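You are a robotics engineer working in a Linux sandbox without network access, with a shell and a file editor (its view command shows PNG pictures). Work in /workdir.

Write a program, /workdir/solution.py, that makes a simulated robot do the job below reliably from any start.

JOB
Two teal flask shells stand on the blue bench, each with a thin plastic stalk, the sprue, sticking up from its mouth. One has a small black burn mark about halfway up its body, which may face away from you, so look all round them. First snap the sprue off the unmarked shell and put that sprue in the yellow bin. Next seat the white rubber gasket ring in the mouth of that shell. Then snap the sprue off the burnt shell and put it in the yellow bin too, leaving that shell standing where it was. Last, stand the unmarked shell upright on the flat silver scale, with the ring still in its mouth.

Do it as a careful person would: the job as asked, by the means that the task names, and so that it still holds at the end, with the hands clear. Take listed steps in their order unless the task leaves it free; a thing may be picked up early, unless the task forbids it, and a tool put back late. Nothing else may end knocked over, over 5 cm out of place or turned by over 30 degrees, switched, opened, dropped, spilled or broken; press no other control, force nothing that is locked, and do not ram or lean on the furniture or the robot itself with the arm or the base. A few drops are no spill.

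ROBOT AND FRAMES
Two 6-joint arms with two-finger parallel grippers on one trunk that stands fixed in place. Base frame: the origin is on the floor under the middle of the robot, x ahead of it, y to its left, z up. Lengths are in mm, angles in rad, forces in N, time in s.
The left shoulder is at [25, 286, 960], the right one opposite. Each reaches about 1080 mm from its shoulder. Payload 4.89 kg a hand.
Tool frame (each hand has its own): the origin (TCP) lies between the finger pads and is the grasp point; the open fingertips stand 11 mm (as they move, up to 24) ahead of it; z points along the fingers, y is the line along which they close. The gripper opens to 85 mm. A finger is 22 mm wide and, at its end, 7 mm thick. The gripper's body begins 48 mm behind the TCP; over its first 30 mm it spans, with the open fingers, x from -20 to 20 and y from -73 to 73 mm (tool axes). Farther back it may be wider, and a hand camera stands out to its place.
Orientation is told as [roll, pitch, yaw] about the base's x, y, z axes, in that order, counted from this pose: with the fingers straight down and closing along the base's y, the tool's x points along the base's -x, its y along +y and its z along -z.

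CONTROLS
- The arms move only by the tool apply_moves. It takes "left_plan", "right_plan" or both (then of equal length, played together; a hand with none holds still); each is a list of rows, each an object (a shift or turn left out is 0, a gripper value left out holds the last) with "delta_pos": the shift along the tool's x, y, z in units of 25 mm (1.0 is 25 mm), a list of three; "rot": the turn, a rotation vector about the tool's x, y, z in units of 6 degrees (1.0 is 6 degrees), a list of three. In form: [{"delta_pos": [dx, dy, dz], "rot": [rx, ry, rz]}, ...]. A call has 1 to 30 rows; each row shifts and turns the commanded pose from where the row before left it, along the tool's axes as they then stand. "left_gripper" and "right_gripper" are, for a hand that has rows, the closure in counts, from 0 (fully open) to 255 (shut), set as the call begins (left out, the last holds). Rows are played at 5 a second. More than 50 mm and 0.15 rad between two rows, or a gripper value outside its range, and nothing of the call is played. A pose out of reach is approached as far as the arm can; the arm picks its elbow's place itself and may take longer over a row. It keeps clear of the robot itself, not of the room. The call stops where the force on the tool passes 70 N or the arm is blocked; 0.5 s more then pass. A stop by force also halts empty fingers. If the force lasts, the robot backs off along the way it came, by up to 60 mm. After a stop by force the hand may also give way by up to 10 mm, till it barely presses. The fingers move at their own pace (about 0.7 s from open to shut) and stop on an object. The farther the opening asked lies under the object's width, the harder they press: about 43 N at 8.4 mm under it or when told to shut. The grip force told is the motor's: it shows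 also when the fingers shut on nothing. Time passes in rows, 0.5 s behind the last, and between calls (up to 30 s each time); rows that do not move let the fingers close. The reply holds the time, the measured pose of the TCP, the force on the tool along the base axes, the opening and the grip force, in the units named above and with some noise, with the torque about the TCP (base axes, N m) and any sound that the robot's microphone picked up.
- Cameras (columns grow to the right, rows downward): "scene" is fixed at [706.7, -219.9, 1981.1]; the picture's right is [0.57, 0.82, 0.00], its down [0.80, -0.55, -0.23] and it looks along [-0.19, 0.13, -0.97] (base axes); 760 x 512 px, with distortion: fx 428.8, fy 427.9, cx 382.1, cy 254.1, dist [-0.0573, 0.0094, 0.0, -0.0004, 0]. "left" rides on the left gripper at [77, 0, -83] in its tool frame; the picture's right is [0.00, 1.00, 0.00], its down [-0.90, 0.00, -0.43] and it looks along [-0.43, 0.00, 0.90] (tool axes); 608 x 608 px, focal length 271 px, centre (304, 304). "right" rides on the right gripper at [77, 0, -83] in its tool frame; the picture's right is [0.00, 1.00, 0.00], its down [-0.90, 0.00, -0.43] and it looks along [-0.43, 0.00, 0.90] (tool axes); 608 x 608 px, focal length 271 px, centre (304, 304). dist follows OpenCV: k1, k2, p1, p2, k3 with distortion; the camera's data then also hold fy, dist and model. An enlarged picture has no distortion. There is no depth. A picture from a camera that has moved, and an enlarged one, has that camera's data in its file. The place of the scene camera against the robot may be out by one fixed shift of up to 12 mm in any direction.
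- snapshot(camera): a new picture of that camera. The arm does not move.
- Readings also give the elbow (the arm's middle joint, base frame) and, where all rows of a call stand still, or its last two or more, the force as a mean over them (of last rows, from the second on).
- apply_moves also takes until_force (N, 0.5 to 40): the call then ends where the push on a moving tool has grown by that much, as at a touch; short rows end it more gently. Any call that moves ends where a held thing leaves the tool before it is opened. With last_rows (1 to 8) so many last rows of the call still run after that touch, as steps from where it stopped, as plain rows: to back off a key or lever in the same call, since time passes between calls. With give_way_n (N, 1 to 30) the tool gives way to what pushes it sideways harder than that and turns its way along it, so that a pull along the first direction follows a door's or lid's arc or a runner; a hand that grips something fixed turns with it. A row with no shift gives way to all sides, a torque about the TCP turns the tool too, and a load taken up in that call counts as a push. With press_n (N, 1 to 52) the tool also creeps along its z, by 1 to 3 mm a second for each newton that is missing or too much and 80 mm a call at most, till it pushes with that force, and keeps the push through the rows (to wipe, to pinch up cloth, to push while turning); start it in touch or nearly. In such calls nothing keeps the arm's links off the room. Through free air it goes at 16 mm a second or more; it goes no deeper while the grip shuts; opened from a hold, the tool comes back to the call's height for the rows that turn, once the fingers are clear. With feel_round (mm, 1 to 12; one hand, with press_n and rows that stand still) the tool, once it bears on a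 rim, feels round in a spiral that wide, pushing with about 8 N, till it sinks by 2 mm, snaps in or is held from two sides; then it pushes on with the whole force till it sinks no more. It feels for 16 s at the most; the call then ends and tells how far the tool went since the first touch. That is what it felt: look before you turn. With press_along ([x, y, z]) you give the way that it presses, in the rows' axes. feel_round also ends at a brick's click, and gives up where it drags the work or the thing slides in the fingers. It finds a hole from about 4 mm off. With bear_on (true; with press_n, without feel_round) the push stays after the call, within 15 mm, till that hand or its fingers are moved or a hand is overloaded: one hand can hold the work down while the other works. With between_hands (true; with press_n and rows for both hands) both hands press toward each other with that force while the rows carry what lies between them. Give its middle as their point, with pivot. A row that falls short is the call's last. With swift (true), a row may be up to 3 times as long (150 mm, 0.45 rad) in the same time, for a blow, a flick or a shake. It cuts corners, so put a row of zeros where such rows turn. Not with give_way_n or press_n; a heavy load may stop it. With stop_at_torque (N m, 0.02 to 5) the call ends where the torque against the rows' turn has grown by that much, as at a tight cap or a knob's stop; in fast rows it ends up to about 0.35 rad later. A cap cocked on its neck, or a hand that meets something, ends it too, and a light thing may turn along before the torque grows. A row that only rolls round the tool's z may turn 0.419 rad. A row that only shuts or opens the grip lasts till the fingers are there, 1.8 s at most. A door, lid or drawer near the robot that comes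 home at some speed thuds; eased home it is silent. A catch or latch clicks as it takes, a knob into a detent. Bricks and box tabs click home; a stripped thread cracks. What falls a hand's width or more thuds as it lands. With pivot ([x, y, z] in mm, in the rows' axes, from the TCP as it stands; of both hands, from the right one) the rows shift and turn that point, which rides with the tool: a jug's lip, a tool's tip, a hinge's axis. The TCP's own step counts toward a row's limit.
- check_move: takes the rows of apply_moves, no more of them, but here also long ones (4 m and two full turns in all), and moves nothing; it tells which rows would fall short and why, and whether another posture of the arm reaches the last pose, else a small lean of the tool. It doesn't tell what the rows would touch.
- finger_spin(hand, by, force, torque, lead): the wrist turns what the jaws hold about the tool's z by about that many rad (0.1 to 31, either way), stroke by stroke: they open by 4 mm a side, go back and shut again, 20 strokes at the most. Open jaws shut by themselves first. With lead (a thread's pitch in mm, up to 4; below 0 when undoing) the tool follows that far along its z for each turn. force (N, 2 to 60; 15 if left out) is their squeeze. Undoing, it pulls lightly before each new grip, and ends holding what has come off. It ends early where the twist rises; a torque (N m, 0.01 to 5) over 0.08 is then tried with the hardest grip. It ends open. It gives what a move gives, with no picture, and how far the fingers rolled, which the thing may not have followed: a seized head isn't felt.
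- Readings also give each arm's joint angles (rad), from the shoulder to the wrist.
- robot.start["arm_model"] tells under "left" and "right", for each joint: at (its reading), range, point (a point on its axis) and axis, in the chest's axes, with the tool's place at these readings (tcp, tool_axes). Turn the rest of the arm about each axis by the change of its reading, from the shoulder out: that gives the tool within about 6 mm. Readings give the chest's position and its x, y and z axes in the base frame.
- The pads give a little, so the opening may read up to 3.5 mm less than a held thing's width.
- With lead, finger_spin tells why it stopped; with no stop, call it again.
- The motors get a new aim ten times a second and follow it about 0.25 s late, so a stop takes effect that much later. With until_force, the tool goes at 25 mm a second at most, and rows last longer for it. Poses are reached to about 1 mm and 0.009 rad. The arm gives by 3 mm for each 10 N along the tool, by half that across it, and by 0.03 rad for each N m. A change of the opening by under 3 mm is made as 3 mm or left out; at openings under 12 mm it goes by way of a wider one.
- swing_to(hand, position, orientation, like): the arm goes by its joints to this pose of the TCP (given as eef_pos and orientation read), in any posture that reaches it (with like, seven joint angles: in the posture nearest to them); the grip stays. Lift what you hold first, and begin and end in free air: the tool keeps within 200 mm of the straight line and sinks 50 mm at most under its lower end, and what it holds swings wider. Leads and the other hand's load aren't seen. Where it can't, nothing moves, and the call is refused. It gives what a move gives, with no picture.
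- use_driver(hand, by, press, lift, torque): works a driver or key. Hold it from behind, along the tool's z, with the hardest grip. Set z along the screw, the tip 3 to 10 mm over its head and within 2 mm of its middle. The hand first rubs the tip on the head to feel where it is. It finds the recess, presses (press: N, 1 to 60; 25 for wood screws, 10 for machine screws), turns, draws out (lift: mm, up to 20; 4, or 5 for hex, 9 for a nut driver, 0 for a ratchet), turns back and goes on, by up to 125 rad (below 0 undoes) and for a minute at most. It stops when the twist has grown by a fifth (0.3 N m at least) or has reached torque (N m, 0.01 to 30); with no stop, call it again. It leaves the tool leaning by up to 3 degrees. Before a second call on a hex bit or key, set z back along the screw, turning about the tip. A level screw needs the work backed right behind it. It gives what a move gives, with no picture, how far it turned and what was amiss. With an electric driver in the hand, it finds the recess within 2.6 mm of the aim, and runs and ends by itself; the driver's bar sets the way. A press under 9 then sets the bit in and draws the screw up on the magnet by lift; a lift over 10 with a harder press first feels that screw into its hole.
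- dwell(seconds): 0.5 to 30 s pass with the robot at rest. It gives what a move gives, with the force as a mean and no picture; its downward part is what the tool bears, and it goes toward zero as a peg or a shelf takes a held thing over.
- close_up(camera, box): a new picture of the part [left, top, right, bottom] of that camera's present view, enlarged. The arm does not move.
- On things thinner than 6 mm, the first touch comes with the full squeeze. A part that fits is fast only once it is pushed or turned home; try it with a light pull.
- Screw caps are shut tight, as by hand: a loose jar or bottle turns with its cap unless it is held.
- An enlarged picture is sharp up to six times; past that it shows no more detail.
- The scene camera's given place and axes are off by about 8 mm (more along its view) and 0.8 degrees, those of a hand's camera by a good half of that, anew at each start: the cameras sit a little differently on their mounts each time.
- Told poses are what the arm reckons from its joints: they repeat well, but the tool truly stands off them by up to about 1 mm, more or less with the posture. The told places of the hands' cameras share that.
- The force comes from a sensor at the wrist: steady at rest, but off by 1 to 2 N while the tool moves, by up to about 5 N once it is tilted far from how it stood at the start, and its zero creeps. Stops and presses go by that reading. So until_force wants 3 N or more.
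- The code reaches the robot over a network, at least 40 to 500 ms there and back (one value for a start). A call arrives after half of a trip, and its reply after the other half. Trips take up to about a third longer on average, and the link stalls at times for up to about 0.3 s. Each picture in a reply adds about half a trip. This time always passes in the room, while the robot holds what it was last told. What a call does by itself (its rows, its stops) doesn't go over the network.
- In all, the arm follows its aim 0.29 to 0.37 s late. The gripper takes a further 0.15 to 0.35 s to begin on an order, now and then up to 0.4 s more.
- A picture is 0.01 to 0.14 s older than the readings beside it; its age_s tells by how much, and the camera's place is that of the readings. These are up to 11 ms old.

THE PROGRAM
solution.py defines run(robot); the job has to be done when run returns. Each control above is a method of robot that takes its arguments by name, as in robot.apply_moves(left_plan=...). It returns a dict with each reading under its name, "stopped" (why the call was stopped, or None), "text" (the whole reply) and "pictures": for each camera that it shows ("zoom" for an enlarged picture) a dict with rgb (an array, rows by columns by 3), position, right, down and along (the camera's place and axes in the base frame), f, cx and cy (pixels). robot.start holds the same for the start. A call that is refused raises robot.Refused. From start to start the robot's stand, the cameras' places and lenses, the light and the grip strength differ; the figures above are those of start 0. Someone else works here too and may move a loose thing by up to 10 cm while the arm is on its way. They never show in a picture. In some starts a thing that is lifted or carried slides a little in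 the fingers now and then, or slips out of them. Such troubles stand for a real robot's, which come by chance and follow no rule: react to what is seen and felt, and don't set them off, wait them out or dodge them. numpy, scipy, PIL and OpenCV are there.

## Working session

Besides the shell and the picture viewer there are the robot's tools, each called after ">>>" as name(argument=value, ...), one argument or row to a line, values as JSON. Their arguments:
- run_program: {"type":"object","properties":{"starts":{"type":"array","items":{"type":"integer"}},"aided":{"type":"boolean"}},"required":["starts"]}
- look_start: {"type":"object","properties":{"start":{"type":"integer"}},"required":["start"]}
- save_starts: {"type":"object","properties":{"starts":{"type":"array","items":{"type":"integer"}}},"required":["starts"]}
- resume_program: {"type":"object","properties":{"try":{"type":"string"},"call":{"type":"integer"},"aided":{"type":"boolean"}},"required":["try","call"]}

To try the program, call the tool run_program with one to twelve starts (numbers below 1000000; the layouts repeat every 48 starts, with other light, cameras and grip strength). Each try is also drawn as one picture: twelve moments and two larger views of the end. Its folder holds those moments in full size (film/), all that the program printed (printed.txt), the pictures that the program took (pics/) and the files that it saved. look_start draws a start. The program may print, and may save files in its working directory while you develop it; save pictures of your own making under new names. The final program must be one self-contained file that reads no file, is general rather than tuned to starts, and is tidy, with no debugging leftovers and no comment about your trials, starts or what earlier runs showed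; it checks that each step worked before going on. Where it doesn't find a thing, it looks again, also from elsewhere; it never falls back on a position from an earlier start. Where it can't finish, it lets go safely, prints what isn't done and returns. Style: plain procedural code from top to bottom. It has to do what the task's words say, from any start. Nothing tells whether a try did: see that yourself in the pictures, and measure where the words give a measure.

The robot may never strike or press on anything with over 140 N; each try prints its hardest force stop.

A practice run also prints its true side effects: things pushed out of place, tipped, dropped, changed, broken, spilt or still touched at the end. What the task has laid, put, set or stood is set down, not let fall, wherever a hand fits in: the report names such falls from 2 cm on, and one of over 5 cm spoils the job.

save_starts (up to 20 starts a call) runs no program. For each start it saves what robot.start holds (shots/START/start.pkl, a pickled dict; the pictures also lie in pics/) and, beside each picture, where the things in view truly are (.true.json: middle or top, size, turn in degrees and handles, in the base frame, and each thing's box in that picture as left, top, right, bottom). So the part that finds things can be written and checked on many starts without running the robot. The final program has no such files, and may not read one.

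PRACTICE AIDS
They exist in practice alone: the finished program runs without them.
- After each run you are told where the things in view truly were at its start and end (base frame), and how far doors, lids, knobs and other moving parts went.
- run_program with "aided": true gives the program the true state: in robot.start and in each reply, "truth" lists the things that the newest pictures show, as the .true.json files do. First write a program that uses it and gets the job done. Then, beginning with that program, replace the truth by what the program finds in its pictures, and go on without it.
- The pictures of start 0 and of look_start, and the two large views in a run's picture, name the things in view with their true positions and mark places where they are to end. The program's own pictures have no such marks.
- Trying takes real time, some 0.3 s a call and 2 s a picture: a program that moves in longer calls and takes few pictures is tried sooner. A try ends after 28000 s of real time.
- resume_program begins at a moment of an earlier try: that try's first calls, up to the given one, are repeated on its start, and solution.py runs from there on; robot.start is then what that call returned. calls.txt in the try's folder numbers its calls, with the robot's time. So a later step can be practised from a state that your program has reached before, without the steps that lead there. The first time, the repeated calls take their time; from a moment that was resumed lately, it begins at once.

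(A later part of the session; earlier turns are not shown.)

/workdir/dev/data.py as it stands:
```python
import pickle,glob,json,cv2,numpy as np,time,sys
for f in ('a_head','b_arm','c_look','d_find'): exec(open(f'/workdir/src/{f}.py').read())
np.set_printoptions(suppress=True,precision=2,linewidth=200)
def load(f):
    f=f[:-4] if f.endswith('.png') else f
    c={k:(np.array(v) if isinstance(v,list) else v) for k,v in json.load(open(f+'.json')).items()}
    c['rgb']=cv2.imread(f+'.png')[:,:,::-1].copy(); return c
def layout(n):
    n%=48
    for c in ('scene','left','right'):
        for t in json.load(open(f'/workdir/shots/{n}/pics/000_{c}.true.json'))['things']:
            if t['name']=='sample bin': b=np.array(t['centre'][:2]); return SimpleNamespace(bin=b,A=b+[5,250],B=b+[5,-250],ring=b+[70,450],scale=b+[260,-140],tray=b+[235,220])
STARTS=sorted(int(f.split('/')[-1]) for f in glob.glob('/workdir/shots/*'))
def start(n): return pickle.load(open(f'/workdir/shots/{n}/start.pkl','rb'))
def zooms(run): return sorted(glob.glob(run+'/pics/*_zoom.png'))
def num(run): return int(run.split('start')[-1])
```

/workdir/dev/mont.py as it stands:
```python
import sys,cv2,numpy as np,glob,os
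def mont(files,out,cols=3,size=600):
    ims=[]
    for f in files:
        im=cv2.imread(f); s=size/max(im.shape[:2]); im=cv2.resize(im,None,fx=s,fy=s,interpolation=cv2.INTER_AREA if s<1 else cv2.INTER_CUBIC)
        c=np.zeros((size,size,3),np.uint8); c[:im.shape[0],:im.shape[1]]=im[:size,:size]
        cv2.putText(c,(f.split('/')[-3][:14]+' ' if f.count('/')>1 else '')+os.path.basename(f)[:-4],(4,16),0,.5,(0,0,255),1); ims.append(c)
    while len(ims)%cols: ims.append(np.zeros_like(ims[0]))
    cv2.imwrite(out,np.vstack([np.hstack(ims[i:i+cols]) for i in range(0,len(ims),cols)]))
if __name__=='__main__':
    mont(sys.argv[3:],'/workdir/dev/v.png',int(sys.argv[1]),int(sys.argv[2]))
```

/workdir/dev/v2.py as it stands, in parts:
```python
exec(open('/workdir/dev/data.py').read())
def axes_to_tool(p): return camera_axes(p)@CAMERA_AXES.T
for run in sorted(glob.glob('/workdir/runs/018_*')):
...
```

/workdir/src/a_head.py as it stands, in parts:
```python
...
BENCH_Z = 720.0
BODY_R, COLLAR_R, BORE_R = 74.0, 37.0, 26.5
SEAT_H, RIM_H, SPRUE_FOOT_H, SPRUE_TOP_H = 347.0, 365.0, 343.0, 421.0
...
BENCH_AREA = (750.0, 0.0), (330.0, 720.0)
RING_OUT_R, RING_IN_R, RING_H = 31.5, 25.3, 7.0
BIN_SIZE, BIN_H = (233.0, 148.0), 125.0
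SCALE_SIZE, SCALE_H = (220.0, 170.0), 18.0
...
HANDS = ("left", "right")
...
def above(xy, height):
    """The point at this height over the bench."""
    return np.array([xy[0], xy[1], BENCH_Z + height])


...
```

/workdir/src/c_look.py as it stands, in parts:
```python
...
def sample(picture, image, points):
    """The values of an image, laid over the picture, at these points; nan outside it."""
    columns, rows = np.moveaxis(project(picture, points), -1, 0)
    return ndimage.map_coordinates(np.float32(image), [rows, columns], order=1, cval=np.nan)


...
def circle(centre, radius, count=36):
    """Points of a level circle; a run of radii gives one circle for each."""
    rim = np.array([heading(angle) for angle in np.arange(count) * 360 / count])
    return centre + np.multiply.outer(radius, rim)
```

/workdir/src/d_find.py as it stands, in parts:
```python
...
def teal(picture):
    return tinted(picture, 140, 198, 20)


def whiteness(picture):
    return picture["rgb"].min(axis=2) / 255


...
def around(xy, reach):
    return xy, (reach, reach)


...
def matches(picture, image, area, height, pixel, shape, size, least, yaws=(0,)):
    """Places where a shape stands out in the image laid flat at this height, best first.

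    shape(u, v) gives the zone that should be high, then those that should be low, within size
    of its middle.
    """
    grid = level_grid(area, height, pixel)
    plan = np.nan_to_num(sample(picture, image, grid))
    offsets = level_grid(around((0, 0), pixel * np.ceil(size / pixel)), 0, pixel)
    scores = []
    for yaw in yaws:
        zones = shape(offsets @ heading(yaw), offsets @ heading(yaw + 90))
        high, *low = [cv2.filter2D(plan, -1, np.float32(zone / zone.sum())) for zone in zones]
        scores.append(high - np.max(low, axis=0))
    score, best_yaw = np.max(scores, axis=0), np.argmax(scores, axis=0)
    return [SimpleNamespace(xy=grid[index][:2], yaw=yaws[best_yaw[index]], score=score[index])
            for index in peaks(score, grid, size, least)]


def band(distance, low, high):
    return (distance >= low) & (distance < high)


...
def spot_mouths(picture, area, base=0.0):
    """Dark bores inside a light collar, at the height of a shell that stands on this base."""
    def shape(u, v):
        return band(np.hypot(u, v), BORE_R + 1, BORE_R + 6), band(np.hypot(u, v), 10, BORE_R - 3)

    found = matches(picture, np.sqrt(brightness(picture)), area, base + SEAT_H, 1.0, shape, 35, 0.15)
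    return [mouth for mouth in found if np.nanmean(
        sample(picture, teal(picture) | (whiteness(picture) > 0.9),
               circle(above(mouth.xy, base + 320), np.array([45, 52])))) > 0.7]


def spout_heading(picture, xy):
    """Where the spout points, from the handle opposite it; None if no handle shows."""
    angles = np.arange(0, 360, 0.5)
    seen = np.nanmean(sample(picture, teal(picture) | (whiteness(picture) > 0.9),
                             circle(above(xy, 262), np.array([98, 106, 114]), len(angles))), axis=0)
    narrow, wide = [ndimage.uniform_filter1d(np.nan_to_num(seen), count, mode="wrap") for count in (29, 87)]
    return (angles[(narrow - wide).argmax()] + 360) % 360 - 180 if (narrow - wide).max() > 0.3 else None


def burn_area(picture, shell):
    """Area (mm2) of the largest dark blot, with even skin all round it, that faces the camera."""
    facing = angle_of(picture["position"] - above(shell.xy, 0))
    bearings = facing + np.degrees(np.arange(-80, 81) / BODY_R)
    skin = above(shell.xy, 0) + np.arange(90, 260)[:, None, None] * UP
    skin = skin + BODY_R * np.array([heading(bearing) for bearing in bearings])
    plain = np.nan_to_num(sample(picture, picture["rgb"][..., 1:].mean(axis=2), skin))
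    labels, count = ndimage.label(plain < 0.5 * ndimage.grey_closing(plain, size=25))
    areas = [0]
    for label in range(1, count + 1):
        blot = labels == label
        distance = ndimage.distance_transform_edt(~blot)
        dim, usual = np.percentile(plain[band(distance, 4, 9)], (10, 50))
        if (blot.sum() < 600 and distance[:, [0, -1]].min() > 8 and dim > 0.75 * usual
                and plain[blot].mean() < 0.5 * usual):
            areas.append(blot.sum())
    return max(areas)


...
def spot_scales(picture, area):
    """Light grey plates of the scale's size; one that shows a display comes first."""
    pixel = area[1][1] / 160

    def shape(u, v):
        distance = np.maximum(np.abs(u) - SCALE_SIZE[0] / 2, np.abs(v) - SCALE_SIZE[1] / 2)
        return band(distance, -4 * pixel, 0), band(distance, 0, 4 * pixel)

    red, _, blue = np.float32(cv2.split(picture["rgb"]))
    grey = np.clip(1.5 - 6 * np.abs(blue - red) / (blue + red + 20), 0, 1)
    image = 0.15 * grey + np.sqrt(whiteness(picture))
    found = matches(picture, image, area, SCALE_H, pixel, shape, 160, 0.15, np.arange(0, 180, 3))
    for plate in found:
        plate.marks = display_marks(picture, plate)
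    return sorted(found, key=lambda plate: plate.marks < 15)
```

View /workdir/dev/v.png

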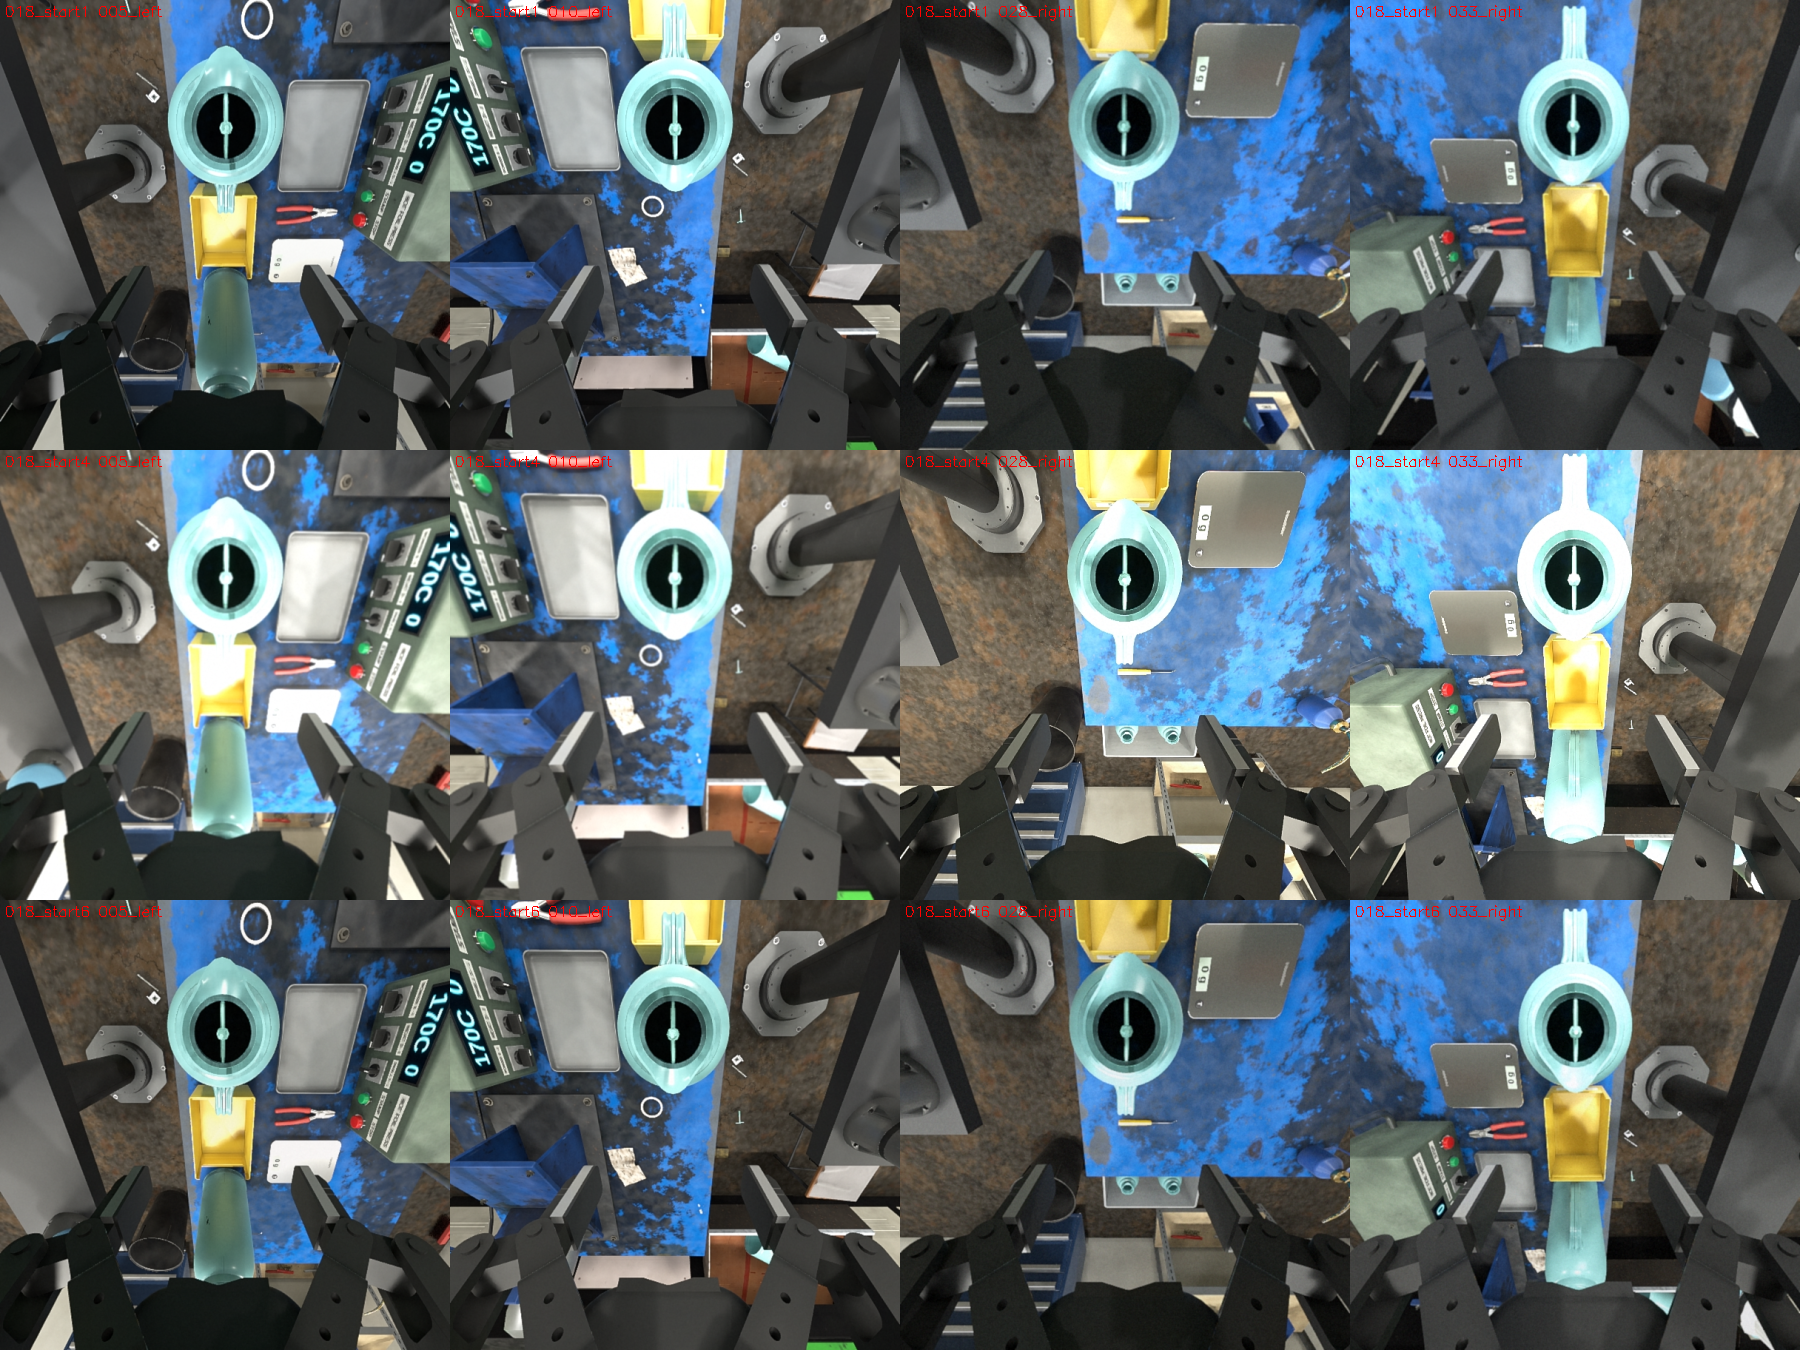

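```bash
cd /workdir && python3 - <<'EOF'
s=open('src/d_find.py').read()
a=s.index('def spout_heading'); b=s.index('def burn_area')
s=s[:a]+'''def spout_heading(picture, xy):
    """Where the spout points, seen from plumb above, with the handle opposite; None if unclear."""
    angles, score = np.arange(0, 360, 0.5), 0.0
    for height, radii, width, behind in ((262, (98, 106, 114), 29, 360), (RIM_H, (48, 49, 50), 45, 0)):
        points = circle(above(xy, height), np.array(radii), len(angles))
        seen = np.nan_to_num(sample(picture, shell_coloured(picture), points)).mean(axis=0)
        part = ndimage.uniform_filter1d(seen, width, mode="wrap")
        part -= np.maximum(np.roll(part, width + 6), np.roll(part, -width - 6))
        score = score + np.roll(np.maximum(part, 0), behind)
    return (angles[score.argmax()] + 180) % 360 - 180 if score.max() > 0.45 else None


'''+s[b:]
s=s.replace('''def whiteness(picture):''','''def shell_coloured(picture):
    """Teal, or so bright that the colour is washed out."""
    red, _, blue = cv2.split(picture["rgb"])
    return teal(picture) | ((whiteness(picture) > 0.9) & (blue >= red))


def whiteness(picture):''')
s=s.replace('''sample(picture, teal(picture) | (whiteness(picture) > 0.9),
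               circle(above(mouth.xy, base + 320), np.array([45, 52])))) > 0.7]''','''sample(picture, shell_coloured(picture), circle(above(mouth.xy, base + 320), np.array([45, 52])))) > 0.7]''')
open('src/d_find.py','w').write(s)
EOF
cat > dev/v4.py <<'EOF'
exec(open('/workdir/dev/data.py').read())
import matplotlib; matplotlib.use('Agg'); import matplotlib.pyplot as plt
for run in sorted(glob.glob('/workdir/runs/018_*')):
    L=layout(num(run)); F={h:[load(f) for f in sorted(glob.glob(run+f'/pics/*_{h}.png'))] for h in HANDS}
    for h,S in (('left',L.A),('right',L.B)):
        for k in (1,2):
            p=F[h][k]; c=spot_mouths(p,around(S,150))[0]
            out=[]
            for height, radii, width, behind in ((262, (98, 106, 114), 29, 360), (RIM_H, (48, 49, 50), 45, 0)):
                points = circle(above(c.xy, height), np.array(radii), 720)
                seen = np.nan_to_num(sample(p, shell_coloured(p), points)).mean(axis=0)
                part = ndimage.uniform_filter1d(seen, width, mode="wrap")
                part -= np.maximum(np.roll(part, width + 6), np.roll(part, -width - 6))
                part=np.roll(part,behind); out.append((part.argmax()/2,round(float(part.max()),2)))
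            print(run[-1],h,out,spout_heading(p,c.xy))
EOF
python3 dev/v4.py 2>&1 | sed 's/np.float64//g'
```

```text
Traceback (most recent call last):
  File "/workdir/dev/v4.py", line 2, in <module>
    import matplotlib; matplotlib.use('Agg'); import matplotlib.pyplot as plt
    ^^^^^^^^^^^^^^^^^
ModuleNotFoundError: No module named 'matplotlib'
```

```bash
cd /workdir && sed -i '/matplotlib/d' dev/v4.py && python3 dev/v4.py 2>&1 | sed 's/np.float64//g'
```

```text
1 left [((90.0), 0.91), ((89.0), 0.64)] 90.0
1 left [((90.5), 0.95), ((90.0), 0.61)] 90.0
1 right [((89.5), 0.93), ((271.5), 0.32)] 89.5
1 right [((89.5), 0.79), ((268.0), 0.95)] 89.5
2 left [((89.5), 0.91), ((267.5), 0.51)] 89.5
2 left [((90.0), 0.88), ((271.5), 0.42)] 90.0
2 right [((89.0), 0.93), ((88.5), 0.55)] 88.5
2 right [((90.0), 0.99), ((89.5), 0.37)] 90.0
3 left [((90.0), 0.88), ((88.5), 0.76)] 89.5
3 left [((89.5), 0.89), ((90.0), 0.73)] 89.5
3 right [((89.5), 0.93), ((268.5), 0.72)] 89.5
3 right [((90.5), 0.95), ((88.0), 0.62)] 90.5
4 left [((88.5), 0.63), ((269.0), 0.68)] 88.5
4 left [((89.5), 0.52), ((269.5), 0.81)] -90.5
4 right [((89.5), 0.94), ((90.0), 0.72)] 89.5
4 right [((60.5), 0.77), ((90.5), 0.43)] 91.0
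6 left [((90.0), 0.84), ((270.5), 0.77)] 90.0
6 left [((90.0), 0.91), ((89.0), 0.91)] 90.0
6 right [((90.5), 0.85), ((90.0), 0.82)] 90.0
6 right [((90.5), 0.95), ((270.0), 0.7)] 90.5
7 left [((89.5), 0.86), ((88.5), 0.64)] 89.5
7 left [((90.0), 0.87), ((87.5), 0.47)] 90.0
7 right [((90.0), 0.96), ((90.0), 0.85)] 90.0
7 right [((90.0), 0.97), ((88.0), 0.72)] 90.0
```

```bash
cd /workdir && python3 - <<'EOF'
s=open('src/d_find.py').read()
a=s.index('def spout_heading'); b=s.index('def burn_area')
s=s[:a]+'''def spout_heading(picture, xy):
    """Where the spout points, seen from plumb above; None if unclear.

    Spout and handle both jut out of the shell's outline, but only the handle does so far.
    """
    def jutting(height, radii, width):
        points = circle(above(xy, height), np.array(radii), 720)
        seen = np.nan_to_num(sample(picture, shell_coloured(picture), points)).mean(axis=0)
        seen = ndimage.uniform_filter1d(seen, width, mode="wrap")
        return np.maximum(seen - np.maximum(np.roll(seen, width + 6), np.roll(seen, -width - 6)), 0)

    near, far = jutting(RIM_H, (48, 49, 50), 45), jutting(262, (98, 106, 114), 29)
    score = np.roll(far, 360) + 0.5 * (near + np.roll(near, 360))
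    return (score.argmax() / 2 + 180) % 360 - 180 if score.max() > 0.7 else None


'''+s[b:]
open('src/d_find.py','w').write(s)
EOF
python3 dev/v4.py 2>&1 | sed 's/np.float64//g' | awk '{print $NF}' | tr '\n' ' '; python3 dev/v2.py 2>&1 | grep -E "start|scale|oblique|seated|bin"
```

```text
90.0 90.0 89.5 89.5 89.0 90.0 89.0 90.0 90.0 89.5 89.5 90.5 88.5 89.5 89.5 60.5 90.0 90.0 90.0 90.5 90.0 90.0 90.0 90.0 _start1
   bin [2.5 2.5] 90.0 2.0 ring [0.  1.5] 0.64 [-0.05  1.34] 31.18
   oblique [-0.12 -0.89] 26.5 0.78   oblique [-0.01 -2.21] 26.8 0.96   oblique [0.23 1.54] 25.3 0.89
   seated [-0.47  1.45] 29.59 [-0.39  6.08]
   scale [([0.0, -1.0], 0, 0.36, 306), ([221.0, 195.0], 147, 0.19, 116)]
   scale [([-311.0, -106.0], 45, 0.33, 41), ([-118.0, 88.0], 45, 0.25, 216), ([-29.0, 345.0], 90, 0.25, 0)]
   scale [([0.0, 1.0], 0, 0.35, 315), ([159.0, -26.0], 30, 0.16, 20)]
_start2
   bin [-1.42  2.29] 89.3 2.9 ring [0. 0.] 0.69 [ 0.1  -0.51] 31.14
   oblique [ 1.02 -2.14] 26.6 0.83   oblique [ 2.1  -1.27] 26.9 0.98   oblique [0.2  2.75] 25.1 0.98
   seated [ 0.48 -0.52] 29.5 [-0.91  6.79]
   scale [([-2.0, 1.0], 0, 0.31, 413), ([285.0, 79.0], 0, 0.23, 72), ([-295.0, 79.0], 0, 0.19, 0)]
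   scale [([-311.0, -119.0], 45, 0.29, 42), ([-130.0, 63.0], 45, 0.28, 241), ([-33.0, 341.0], 90, 0.23, 0)]
   scale [([0.0, 1.0], 0, 0.29, 374), ([132.0, -92.0], 0, 0.18, 144), ([-126.0, -98.0], 78, 0.17, 289)]
_start3
   bin [2.23 1.58] 89.3 4.0 ring [1.5 1.5] 0.7 [0.72 0.81] 31.39
   oblique [ 0.85 -1.28] 26.4 0.87   oblique [ 1.71 -1.51] 26.7 0.98   oblique [-2.11  1.37] 25.0 0.98
   seated [-0.87  0.32] 29.7 [-0.13  0.18]
   scale [([-4.0, 3.0], 0, 0.33, 407), ([-324.0, 133.0], 90, 0.16, 0)]
   scale [([-314.0, -108.0], 45, 0.36, 51), ([-120.0, 86.0], 45, 0.25, 103), ([-29.0, 341.0], 90, 0.26, 0)]
   scale [([-2.0, 3.0], 0, 0.32, 333), ([-155.0, -51.0], 165, 0.17, 46)]
_start4
   bin [1.72 1.35] 89.0 3.0 ring [0. 0.] 0.71 [-0.52 -0.41] 31.33
   oblique [ 0.3  -2.34] 26.4 0.8   oblique [ 1.6  -1.62] 26.8 0.9   oblique [0.93 2.3 ] 25.4 0.93
   seated [-0.42 -0.18] 29.63 [-1.63  0.19]
   scale [([0.0, -1.0], 0, 0.28, 353), ([212.0, 79.0], 0, 0.25, 43), ([-142.0, 79.0], 0, 0.16, 60), ([-303.0, 79.0], 0, 0.28, 1)]
   scale [([-311.0, -106.0], 45, 0.35, 110), ([-120.0, 84.0], 45, 0.25, 144), ([-27.0, 339.0], 90, 0.24, 0), ([-272.0, 201.0], 0, 0.19, 0)]
   scale [([0.0, -92.0], 0, 0.27, 20), ([4.0, 79.0], 0, 0.22, 74), ([-161.0, -92.0], 0, 0.17, 9), ([161.0, -92.0], 0, 0.16, 0)]
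_start6
   bin [1. 1.] 90.0 2.0 ring [0. 0.] 0.65 [ 0.47 -0.1 ] 31.18
   oblique [ 0.71 -2.32] 26.5 0.78   oblique [ 1.   -2.22] 26.8 0.96   oblique [0.77 2.64] 25.4 0.9
   seated [ 0.38 -0.19] 29.54 [-1.52  0.74]
   scale [([0.0, 1.0], 0, 0.35, 310), ([217.0, 187.0], 147, 0.2, 214)]
   scale [([-311.0, -117.0], 45, 0.29, 28), ([-111.0, 84.0], 45, 0.26, 186), ([-31.0, 343.0], 90, 0.24, 0)]
   scale [([0.0, 1.0], 0, 0.32, 367)]
_start7
   bin [0.25 1.75] 90.0 3.5 ring [ 0.  -1.5] 0.64 [ 0.66 -0.83] 31.31
   oblique [ 0.31 -2.09] 26.5 0.83   oblique [ 0.93 -1.85] 26.9 0.96   oblique [0.6  1.95] 25.5 0.89
   seated [ 0.85 -0.54] 29.61 [-0.14  6.32]
   scale [([0.0, -1.0], 0, 0.38, 314), ([285.0, 90.0], 0, 0.24, 160), ([-285.0, 88.0], 0, 0.19, 33)]
   scale [([-311.0, -121.0], 45, 0.28, 21), ([-111.0, 79.0], 45, 0.27, 99), ([-33.0, 343.0], 90, 0.23, 0)]
   scale [([0.0, 1.0], 0, 0.35, 363), ([-132.0, -90.0], 0, 0.18, 75), ([134.0, -88.0], 0, 0.16, 41)]
```

```bash
cd /workdir && fs=""; for s in 1 2 4 6; do fs="$fs $(ls runs/018_start$s/pics/*_zoom.png | sed -n '13p;15p;16p;17p;18p')"; done; python3 dev/mont.py 5 360 $fs
```

```text
(no output)
```

View /workdir/dev/v.png

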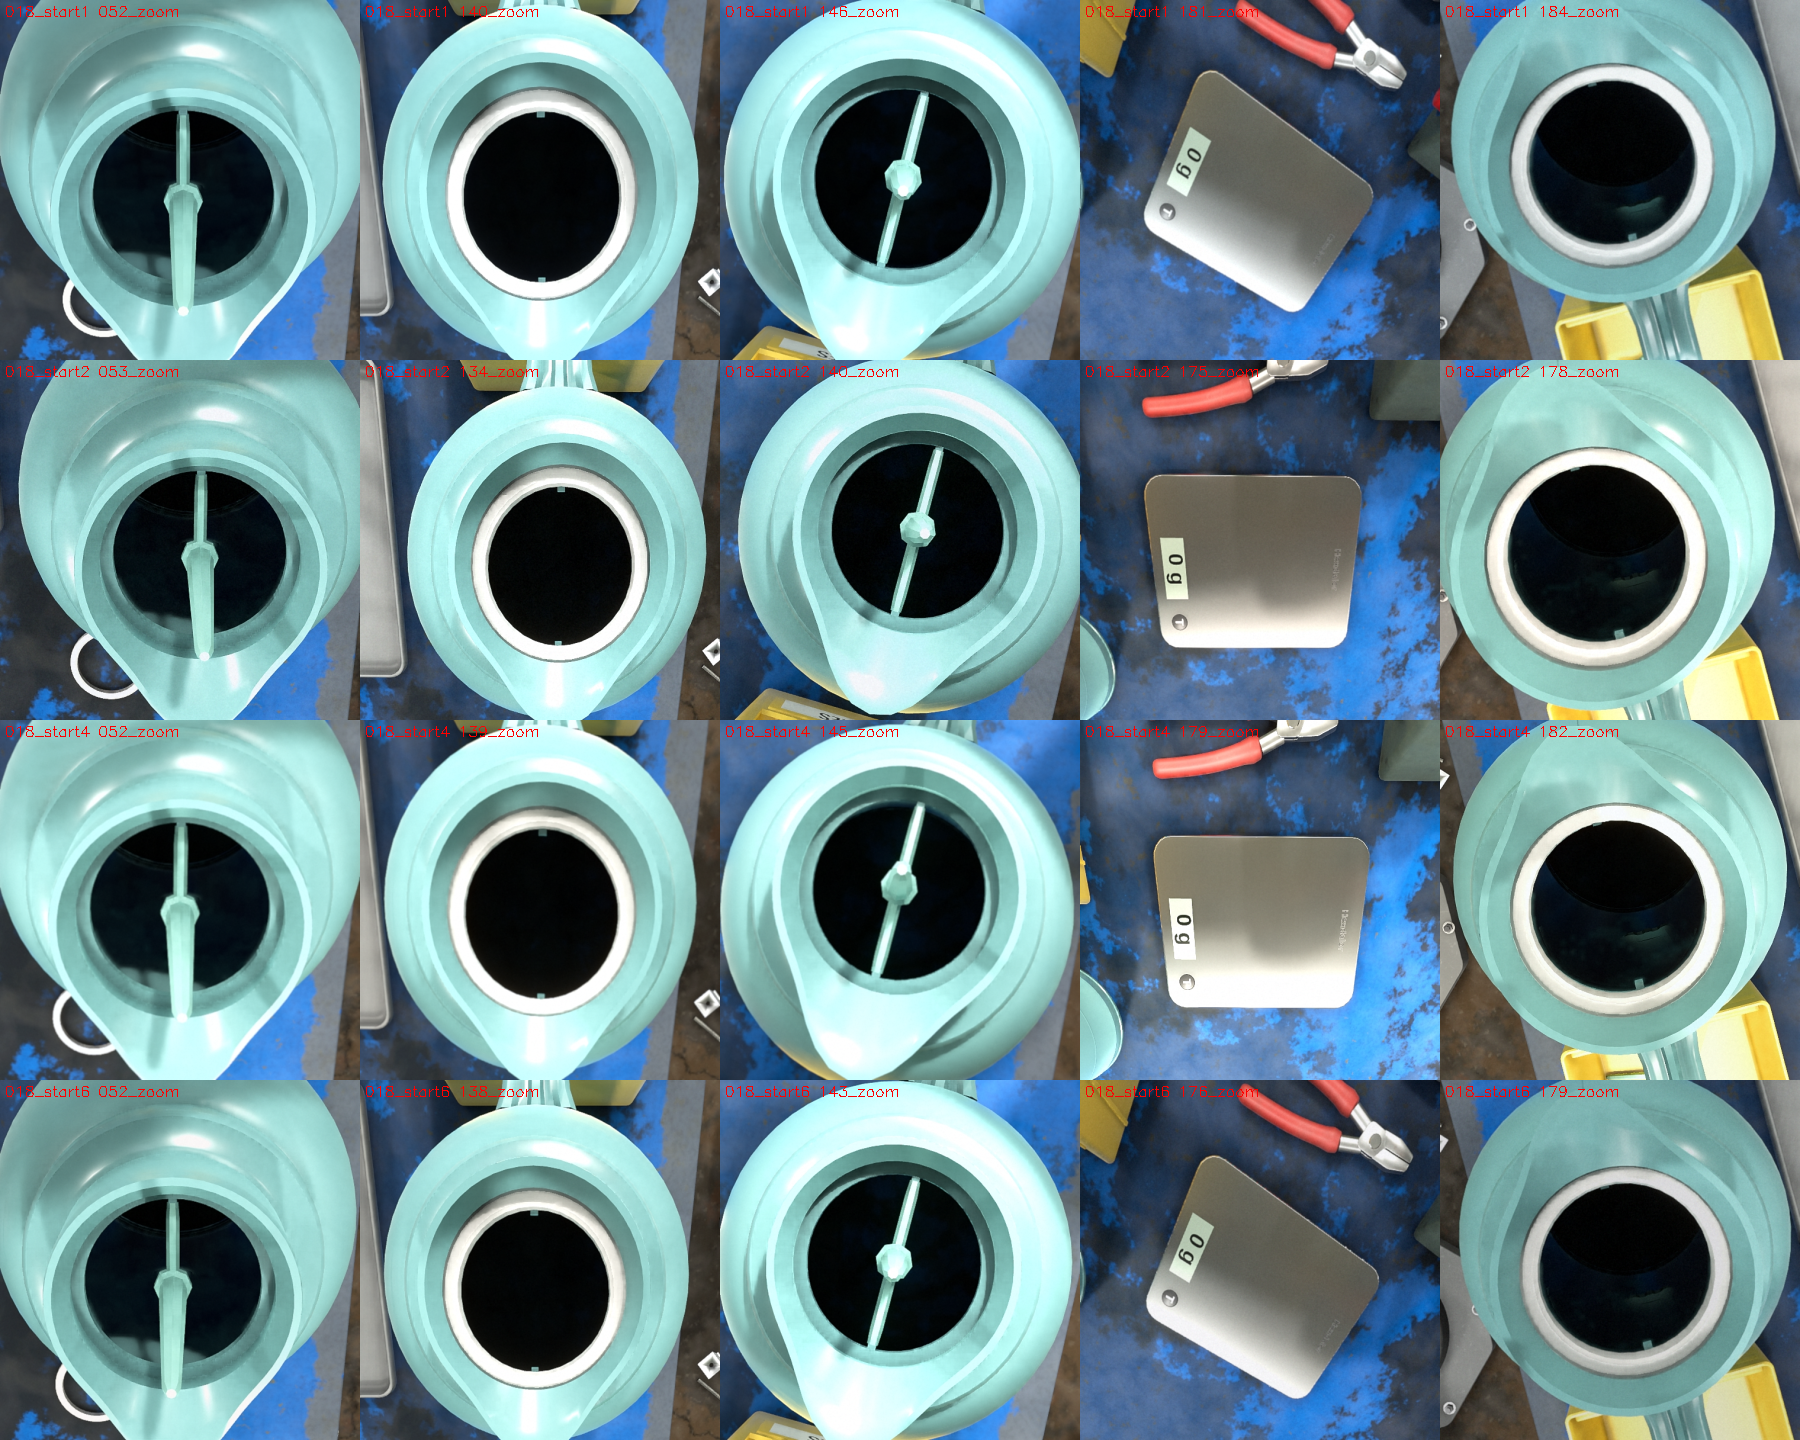

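```bash
cd /workdir && python3 - <<'EOF'
s=open('src/d_find.py').read()
s=s.replace('''    plan = np.nan_to_num(sample(picture, image, grid))
    offsets''','''    plan = sample(picture, image, grid)
    offsets''')
s=s.replace('''        high, *low = [cv2.filter2D(plan, -1, np.float32(zone / zone.sum())) for zone in zones]
        scores.append(high - np.max(low, axis=0))''','''        high, *low = [cv2.filter2D(np.nan_to_num(plan, nan=min(i, 1)), -1, np.float32(zone / zone.sum()))
                      for i, zone in enumerate(zones)]
        scores.append(high - np.max(low, axis=0))''')
s=s.replace('''        return band(distance, -4 * pixel, 0), band(distance, 0, 4 * pixel)
''','''        sides = u > SCALE_SIZE[0] / 2, u < -SCALE_SIZE[0] / 2, v > SCALE_SIZE[1] / 2, v < -SCALE_SIZE[1] / 2
        return [band(distance, -4 * pixel, 0)] + [band(distance, 0, 4 * pixel) & side for side in sides]
''')
s=s.replace("pixel, shape, 160, 0.15, np.arange(0, 180, 3))","pixel, shape, 160, 0.1, np.arange(0, 180, 3))")
open('src/d_find.py','w').write(s)
EOF
time python3 dev/v2.py 2>&1 | grep -E "start|scale"; for r in 26.5 27.0 27.5; do echo R $r; sed "s/^def axes_to_tool/BORE_R=$r\ndef axes_to_tool/; /for p in (fix/,\$d" dev/v2.py > /tmp/v2.py; python3 /tmp/v2.py | grep -E "oblique|ring"; done
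```

```text
_start1
   scale [([-2.0, -1.0], 0, 0.28, 394)]
   scale []
   scale [([-2.0, -1.0], 0, 0.26, 449)]
_start2
   scale [([-2.0, 1.0], 0, 0.21, 413)]
   scale []
   scale [([-2.0, 1.0], 0, 0.19, 408)]
_start3
   scale [([-4.0, 1.0], 0, 0.28, 438)]
   scale []
   scale [([-4.0, 1.0], 0, 0.27, 449)]
_start4
   scale [([0.0, -1.0], 0, 0.16, 353)]
   scale [([-239.0, 174.0], 90, 0.13, 0)]
   scale [([0.0, -1.0], 0, 0.16, 411)]
_start6
   scale [([0.0, -1.0], 0, 0.25, 358)]
   scale []
   scale [([0.0, 1.0], 0, 0.22, 367)]
_start7
   scale [([0.0, -1.0], 0, 0.31, 314)]
   scale []
   scale [([0.0, -1.0], 0, 0.29, 396)]
R 26.5
   bin [2.5 2.5] 90.0 2.0 ring [0.  1.5] 0.64 [-0.05  1.34] 31.18
   oblique [-0.12 -0.89] 26.5 0.78   oblique [-0.01 -2.21] 26.8 0.96   oblique [0.23 1.54] 25.3 0.89
   bin [-1.42  2.29] 89.3 2.9 ring [0. 0.] 0.69 [ 0.1  -0.51] 31.14
   oblique [ 1.02 -2.14] 26.6 0.83   oblique [ 2.1  -1.27] 26.9 0.98   oblique [0.2  2.75] 25.1 0.98
   bin [2.23 1.58] 89.3 4.0 ring [1.5 1.5] 0.7 [0.72 0.81] 31.39
   oblique [ 0.85 -1.28] 26.4 0.87   oblique [ 1.71 -1.51] 26.7 0.98   oblique [-2.11  1.37] 25.0 0.98
   bin [1.72 1.35] 89.0 3.0 ring [0. 0.] 0.71 [-0.52 -0.41] 31.33
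   oblique [ 0.3  -2.34] 26.4 0.8   oblique [ 1.6  -1.62] 26.8 0.9   oblique [0.93 2.3 ] 25.4 0.93
   bin [1. 1.] 90.0 2.0 ring [0. 0.] 0.65 [ 0.47 -0.1 ] 31.18
   oblique [ 0.71 -2.32] 26.5 0.78   oblique [ 1.   -2.22] 26.8 0.96   oblique [0.77 2.64] 25.4 0.9
   bin [0.25 1.75] 90.0 3.5 ring [ 0.  -1.5] 0.64 [ 0.66 -0.83] 31.31
   oblique [ 0.31 -2.09] 26.5 0.83   oblique [ 0.93 -1.85] 26.9 0.96   oblique [0.6  1.95] 25.5 0.89
R 27.0
   bin [2.5  1.75] 90.0 5.0 ring [0.  1.5] 0.61 [-0.05  1.34] 31.78
   oblique [-0.14  0.36] 26.9 0.77   oblique [-0.6  -0.03] 27.1 0.98   oblique [-0.4  -0.65] 25.8 0.88
   bin [-1.8   2.28] 89.2 5.1 ring [0. 0.] 0.68 [-0.01 -0.5 ] 31.73
   oblique [ 0.97 -0.85] 27.0 0.83   oblique [1.44 0.93] 27.2 0.89   oblique [-0.53  0.59] 25.6 0.98
   bin [2.5  1.75] 90.0 5.5 ring [1.5 0. ] 0.68 [0.79 0.75] 31.99
   oblique [ 0.92 -0.09] 26.8 0.87   oblique [1.19 0.68] 27.0 0.98   oblique [-2.71 -0.92] 25.5 0.96
   bin [1.31 2.03] 89.1 1.1 ring [0. 0.] 0.68 [-0.58 -0.42] 31.93
   oblique [ 0.31 -1.1 ] 26.9 0.8   oblique [0.97 0.83] 27.1 0.83   oblique [0.31 0.07] 25.9 0.94
   bin [1.75 1.75] 90.0 3.5 ring [0. 0.] 0.63 [ 0.59 -0.04] 31.79
   oblique [ 0.77 -0.96] 26.9 0.78   oblique [0.43 0.07] 27.1 0.98   oblique [0.18 0.35] 25.9 0.9
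   bin [-0.5  1. ] 90.0 5.0 ring [0. 0.] 0.63 [ 0.7  -0.74] 31.91
   oblique [ 0.36 -0.71] 27.0 0.86   oblique [0.35 0.46] 27.2 0.98   oblique [-0.04 -0.35] 26.0 0.89
R 27.5
   bin [2.5  1.75] 90.0 5.5 ring [0.  1.5] 0.55 [-0.05  1.34] 32.38
   oblique [-0.16  1.62] 27.3 0.77   oblique [-1.17  2.11] 27.4 0.92   oblique [-1.02 -2.81] 26.3 0.89
   bin [-1.57  1.92] 89.3 5.6 ring [0. 0.] 0.62 [-0.16 -0.5 ] 32.32
   oblique [0.91 0.45] 27.5 0.82   oblique [0.77 3.18] 27.6 0.91   oblique [-1.24 -1.49] 26.1 0.99
   bin [2.48 2.06] 89.0 7.2 ring [1.5 0. ] 0.63 [0.86 0.71] 32.6
   oblique [1.02 1.14] 27.3 0.88   oblique [0.68 2.88] 27.3 0.97   oblique [-3.31 -3.22] 26.0 0.98
   bin [1.66 3.35] 89.0 6.4 ring [ 0.  -1.5] 0.63 [-0.6  -0.43] 32.52
   oblique [0.32 0.11] 27.3 0.8   oblique [0.34 3.27] 27.4 0.84   oblique [-0.34 -2.14] 26.4 0.94
   bin [1.   1.75] 90.0 5.5 ring [1.5 0. ] 0.58 [0.69 0.03] 32.39
   oblique [0.82 0.38] 27.4 0.78   oblique [-0.15  2.32] 27.5 0.88   oblique [-0.41 -1.91] 26.4 0.88
   bin [0.25 1.75] 90.0 6.5 ring [0. 0.] 0.58 [ 0.73 -0.65] 32.52
   oblique [0.39 0.64] 27.4 0.83   oblique [-0.26  2.73] 27.6 0.88   oblique [-0.65 -2.67] 26.5 0.89
real	0m43.701s
user	0m37.269s
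sys	0m0.703s
```

```bash
cd /workdir && cat dev/v1.py; python3 - <<'EOF'
import json
for t in json.load(open('/workdir/shots/0/pics/000_scene.true.json'))['things']: print({k:v for k,v in t.items() if k not in('box','corners')})
EOF
```

```text
exec(open('/workdir/dev/data.py').read())
t=time.time()
for n in STARTS[int(sys.argv[1])::2]:
    L=layout(n); P=start(n)['pictures']; s=P['scene']
    def rank(found,xy):
        for i,f in enumerate(found):
            if np.linalg.norm(f.xy-xy)<45: return f'#{i} e{np.linalg.norm(f.xy-xy):2.0f} s{getattr(f,"score",getattr(f,"misfit",0)):.2f}'
        return '--MISSING--'
    b=spot_bins(s,BENCH_AREA); sc=spot_scales(s,BENCH_AREA)
    print(n,'| bin',rank(b,L.bin),len(b),'| scale',rank(sc,L.scale),[int(x.marks) for x in sc])
print(time.time()-t)
{'name': 'untrimmed flask shell', 'centre': [585.0, 126.0, 903.0], 'size': [203.0, 151.0, 365.0], 'yaw': -90.0, 'tilt': 0, 'foot_top_z': [720.0, 1085.0]}
{'name': 'sprue', 'centre': [585.0, 150.0, 1102.0], 'size': [53.0, 7.0, 79.0], 'yaw': -90.0, 'tilt': 0, 'foot_top_z': [1062.0, 1141.0]}
{'name': 'sample bin', 'centre': [580.0, -100.0, 782.0], 'size': [150.0, 235.0, 125.0], 'yaw': 0.0, 'tilt': 0, 'foot_top_z': [720.0, 845.0], 'handles': [[580.0, -215.0, 785.0]]}
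{'name': 'gasket ring', 'centre': [650.0, 350.0, 723.0], 'top_z': 727.0}
{'name': 'shell', 'top': [585.0, 150.0, 1067.0], 'size': [63.0, 63.0], 'yaw': -90.0}
{'name': 'flask shell with a black burn mark', 'centre': [585.0, -374.0, 903.0], 'size': [203.0, 151.0, 365.0], 'yaw': -90.0, 'tilt': 0, 'foot_top_z': [720.0, 1085.0]}
{'name': 'sprue', 'centre': [585.0, -350.0, 1102.0], 'size': [53.0, 7.0, 79.0], 'yaw': -90.0, 'tilt': 0, 'foot_top_z': [1062.0, 1141.0]}
{'name': 'bench scale', 'centre': [840.0, -240.0, 729.0], 'size': [170.0, 220.0, 18.0], 'yaw': -90.0, 'tilt': 0, 'foot_top_z': [720.0, 738.0]}
```

```bash
cd /workdir && sed -i 's/BODY_R, COLLAR_R, BORE_R = 74.0, 37.0, 26.5/BODY_R, COLLAR_R, BORE_R = 74.0, 37.0, 27.0/; s/RING_OUT_R, RING_IN_R, RING_H = 31.5, 25.3, 7.0/RING_OUT_R, RING_IN_R, RING_H = 31.8, 25.5, 7.0/' src/a_head.py && nproc && (python3 dev/v1.py 0 > /tmp/a0 & python3 dev/v1.py 1 > /tmp/a1; wait; cat /tmp/a0 /tmp/a1 | sed 's/| bin #0 e *[0-9]* s[0-9.]* 1 //' | paste - - - -)
```

```text
2
0 | scale #0 e31 s0.32 [261, 21, 179, 72, 0]	2 | bin #0 e18 s11.00 3 | scale #0 e16 s0.33 [368, 30, 39, 2, 0]	4 | bin #0 e 6 s17.21 2 | scale #0 e20 s0.27 [180, 20, 0, 0, 0]	6 | scale #0 e25 s0.34 [229, 29, 0]
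8 | scale #0 e17 s0.37 [370, 41, 88, 206, 0]	10 | scale #0 e30 s0.39 [319, 165, 0, 0, 0]	12 | bin #0 e28 s13.00 2 | scale #0 e28 s0.28 [372, 64, 21, 0, 0]	14 | scale #0 e14 s0.34 [353, 32, 169, 0, 0]
16 | scale #0 e 8 s0.38 [350, 72, 23, 23, 0]	18 | scale #0 e21 s0.42 [30, 0, 2]	20 | scale #0 e 6 s0.32 [412, 157, 178, 26, 0]	22 | bin #0 e29 s15.50 2 | scale #0 e43 s0.42 [64, 213, 0, 0]
24 | scale #0 e16 s0.39 [395, 118, 144, 266, 0]	26 | scale #0 e36 s0.39 [145, 250, 200, 0]	28 | bin #0 e 6 s8.50 3 | scale #0 e 8 s0.30 [325, 48, 53, 0, 0]	30 | scale #0 e18 s0.35 [333, 29, 36, 0, 0]
32 | bin #0 e13 s8.50 3 | scale #0 e 8 s0.43 [300, 144, 65, 0, 0]	34 | scale #0 e 6 s0.37 [227, 97, 195, 293, 0]	36 | scale #0 e11 s0.45 [390, 139, 202, 0, 7]	38 | scale #0 e 9 s0.30 [362, 104, 32, 0, 0]
40 | scale #0 e17 s0.33 [388, 171, 27, 31, 0]	42 | scale #0 e13 s0.27 [461, 0, 0, 0, 11]	44 | scale #0 e28 s0.36 [108, 47, 95, 84, 0]	46 | bin #0 e 7 s17.10 2 | scale #0 e 8 s0.21 [371, 21, 0, 0, 7]
48 | scale #0 e 3 s0.29 [177, 82, 0, 0, 0]	101 | scale #0 e13 s0.44 [255, 129, 149, 0, 0]	5003 | scale #0 e17 s0.24 [319, 245, 16, 0, 0]	314159 | scale #0 e10 s0.43 [336, 21, 161, 64, 0]
34.35232758522034	1 | scale #0 e19 s0.35 [317, 161, 120, 0, 0]	3 | scale #0 e33 s0.42 [42, 218, 0]	5 | scale #0 e30 s0.48 [197, 186, 0]
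7 | scale #0 e23 s0.42 [17, 91, 0]	9 | scale #0 e 8 s0.36 [353, 52, 187, 0, 0]	11 | scale #0 e 9 s0.42 [334, 36, 243, 0, 0]	13 | bin #0 e18 s22.00 2 | scale #1 e 7 s0.37 [23, 0, 0]
15 | scale #0 e32 s0.38 [240, 29, 121, 178, 0]	17 | scale #0 e 6 s0.34 [478, 240, 0, 4, 0]	19 | scale #0 e25 s0.29 [553, 90, 320, 0]	21 | scale #0 e16 s0.34 [396, 417, 109, 0, 0]
23 | scale #0 e14 s0.31 [370, 135, 102, 0, 0]	25 | scale #0 e14 s0.33 [431, 143, 189, 0, 2]	27 | scale #0 e 4 s0.32 [387, 159, 0, 0, 0]	29 | scale #0 e 4 s0.35 [405, 110, 181, 0, 0]
31 | bin #0 e 9 s15.50 3 | scale #1 e20 s0.37 [147, 0, 0, 8]	33 | scale #0 e23 s0.26 [349, 39, 155, 0]	35 | bin #0 e21 s19.00 4 | scale #0 e 9 s0.36 [0, 0, 0]	37 | scale #0 e10 s0.39 [62, 0, 0, 8, 4]
39 | scale #0 e 4 s0.27 [345, 87, 118, 0, 6]	41 | bin #0 e26 s13.82 2 | scale #0 e24 s0.30 [388, 210, 249, 0]	43 | scale #0 e 7 s0.33 [128, 31, 44, 0, 0]	45 | bin #0 e25 s18.50 3 | scale #0 e23 s0.22 [536, 198, 0, 1, 0]
47 | scale #0 e20 s0.29 [339, 35, 217, 0, 0]	49 | scale #1 e24 s0.31 [17, 0, 0]	777 | scale #0 e25 s0.46 [178, 22, 0]	90210 | bin #0 e 4 s10.19 3 | scale #0 e13 s0.39 [204, 37, 56, 0, 0]
999983 | scale #0 e42 s0.36 [90, 129, 44, 0]	37.65139985084534		
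```

View /workdir/start0/pics/000_scene.png

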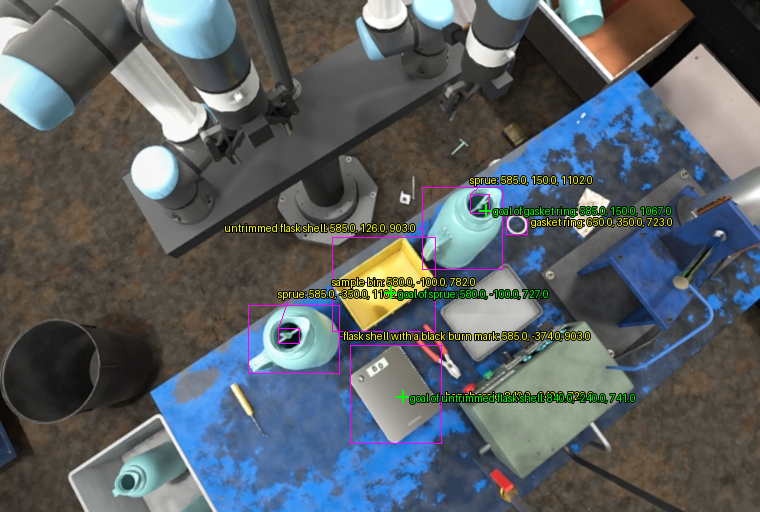

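```bash
cd /workdir && ls runs/018_start4/pics | grep png | tr '\n' ' '; echo; ls runs/016_start0/pics | grep png | tail -12 | tr '\n' ' '; fs=""; for s in 1 4 7; do fs="$fs $(ls runs/018_start$s/pics/*_left.png | sed -n '7,9p;12,13p')"; done; python3 dev/mont.py 5 380 $fs
```

```text
000_left.png 000_right.png 000_scene.png 001_scene.png 005_left.png 006_zoom.png 010_left.png 011_zoom.png 014_zoom.png 016_zoom.png 019_zoom.png 021_zoom.png 024_left.png 028_right.png 029_zoom.png 033_right.png 034_zoom.png 037_zoom.png 039_zoom.png 042_zoom.png 044_zoom.png 048_left.png 051_left.png 052_zoom.png 070_left.png 074_left.png 080_left.png 084_left.png 085_zoom.png 088_left.png 094_left.png 099_left.png 138_left.png 139_zoom.png 142_left.png 144_left.png 145_zoom.png 163_left.png 167_left.png 173_left.png 178_right.png 179_zoom.png 181_right.png 182_zoom.png 196_right.png 201_right.png 
138_right.png 144_right.png 147_right.png 150_right.png 152_right.png 155_right.png 160_right.png 161_scene.png 164_right.png 166_right.png 168_right.png 
```

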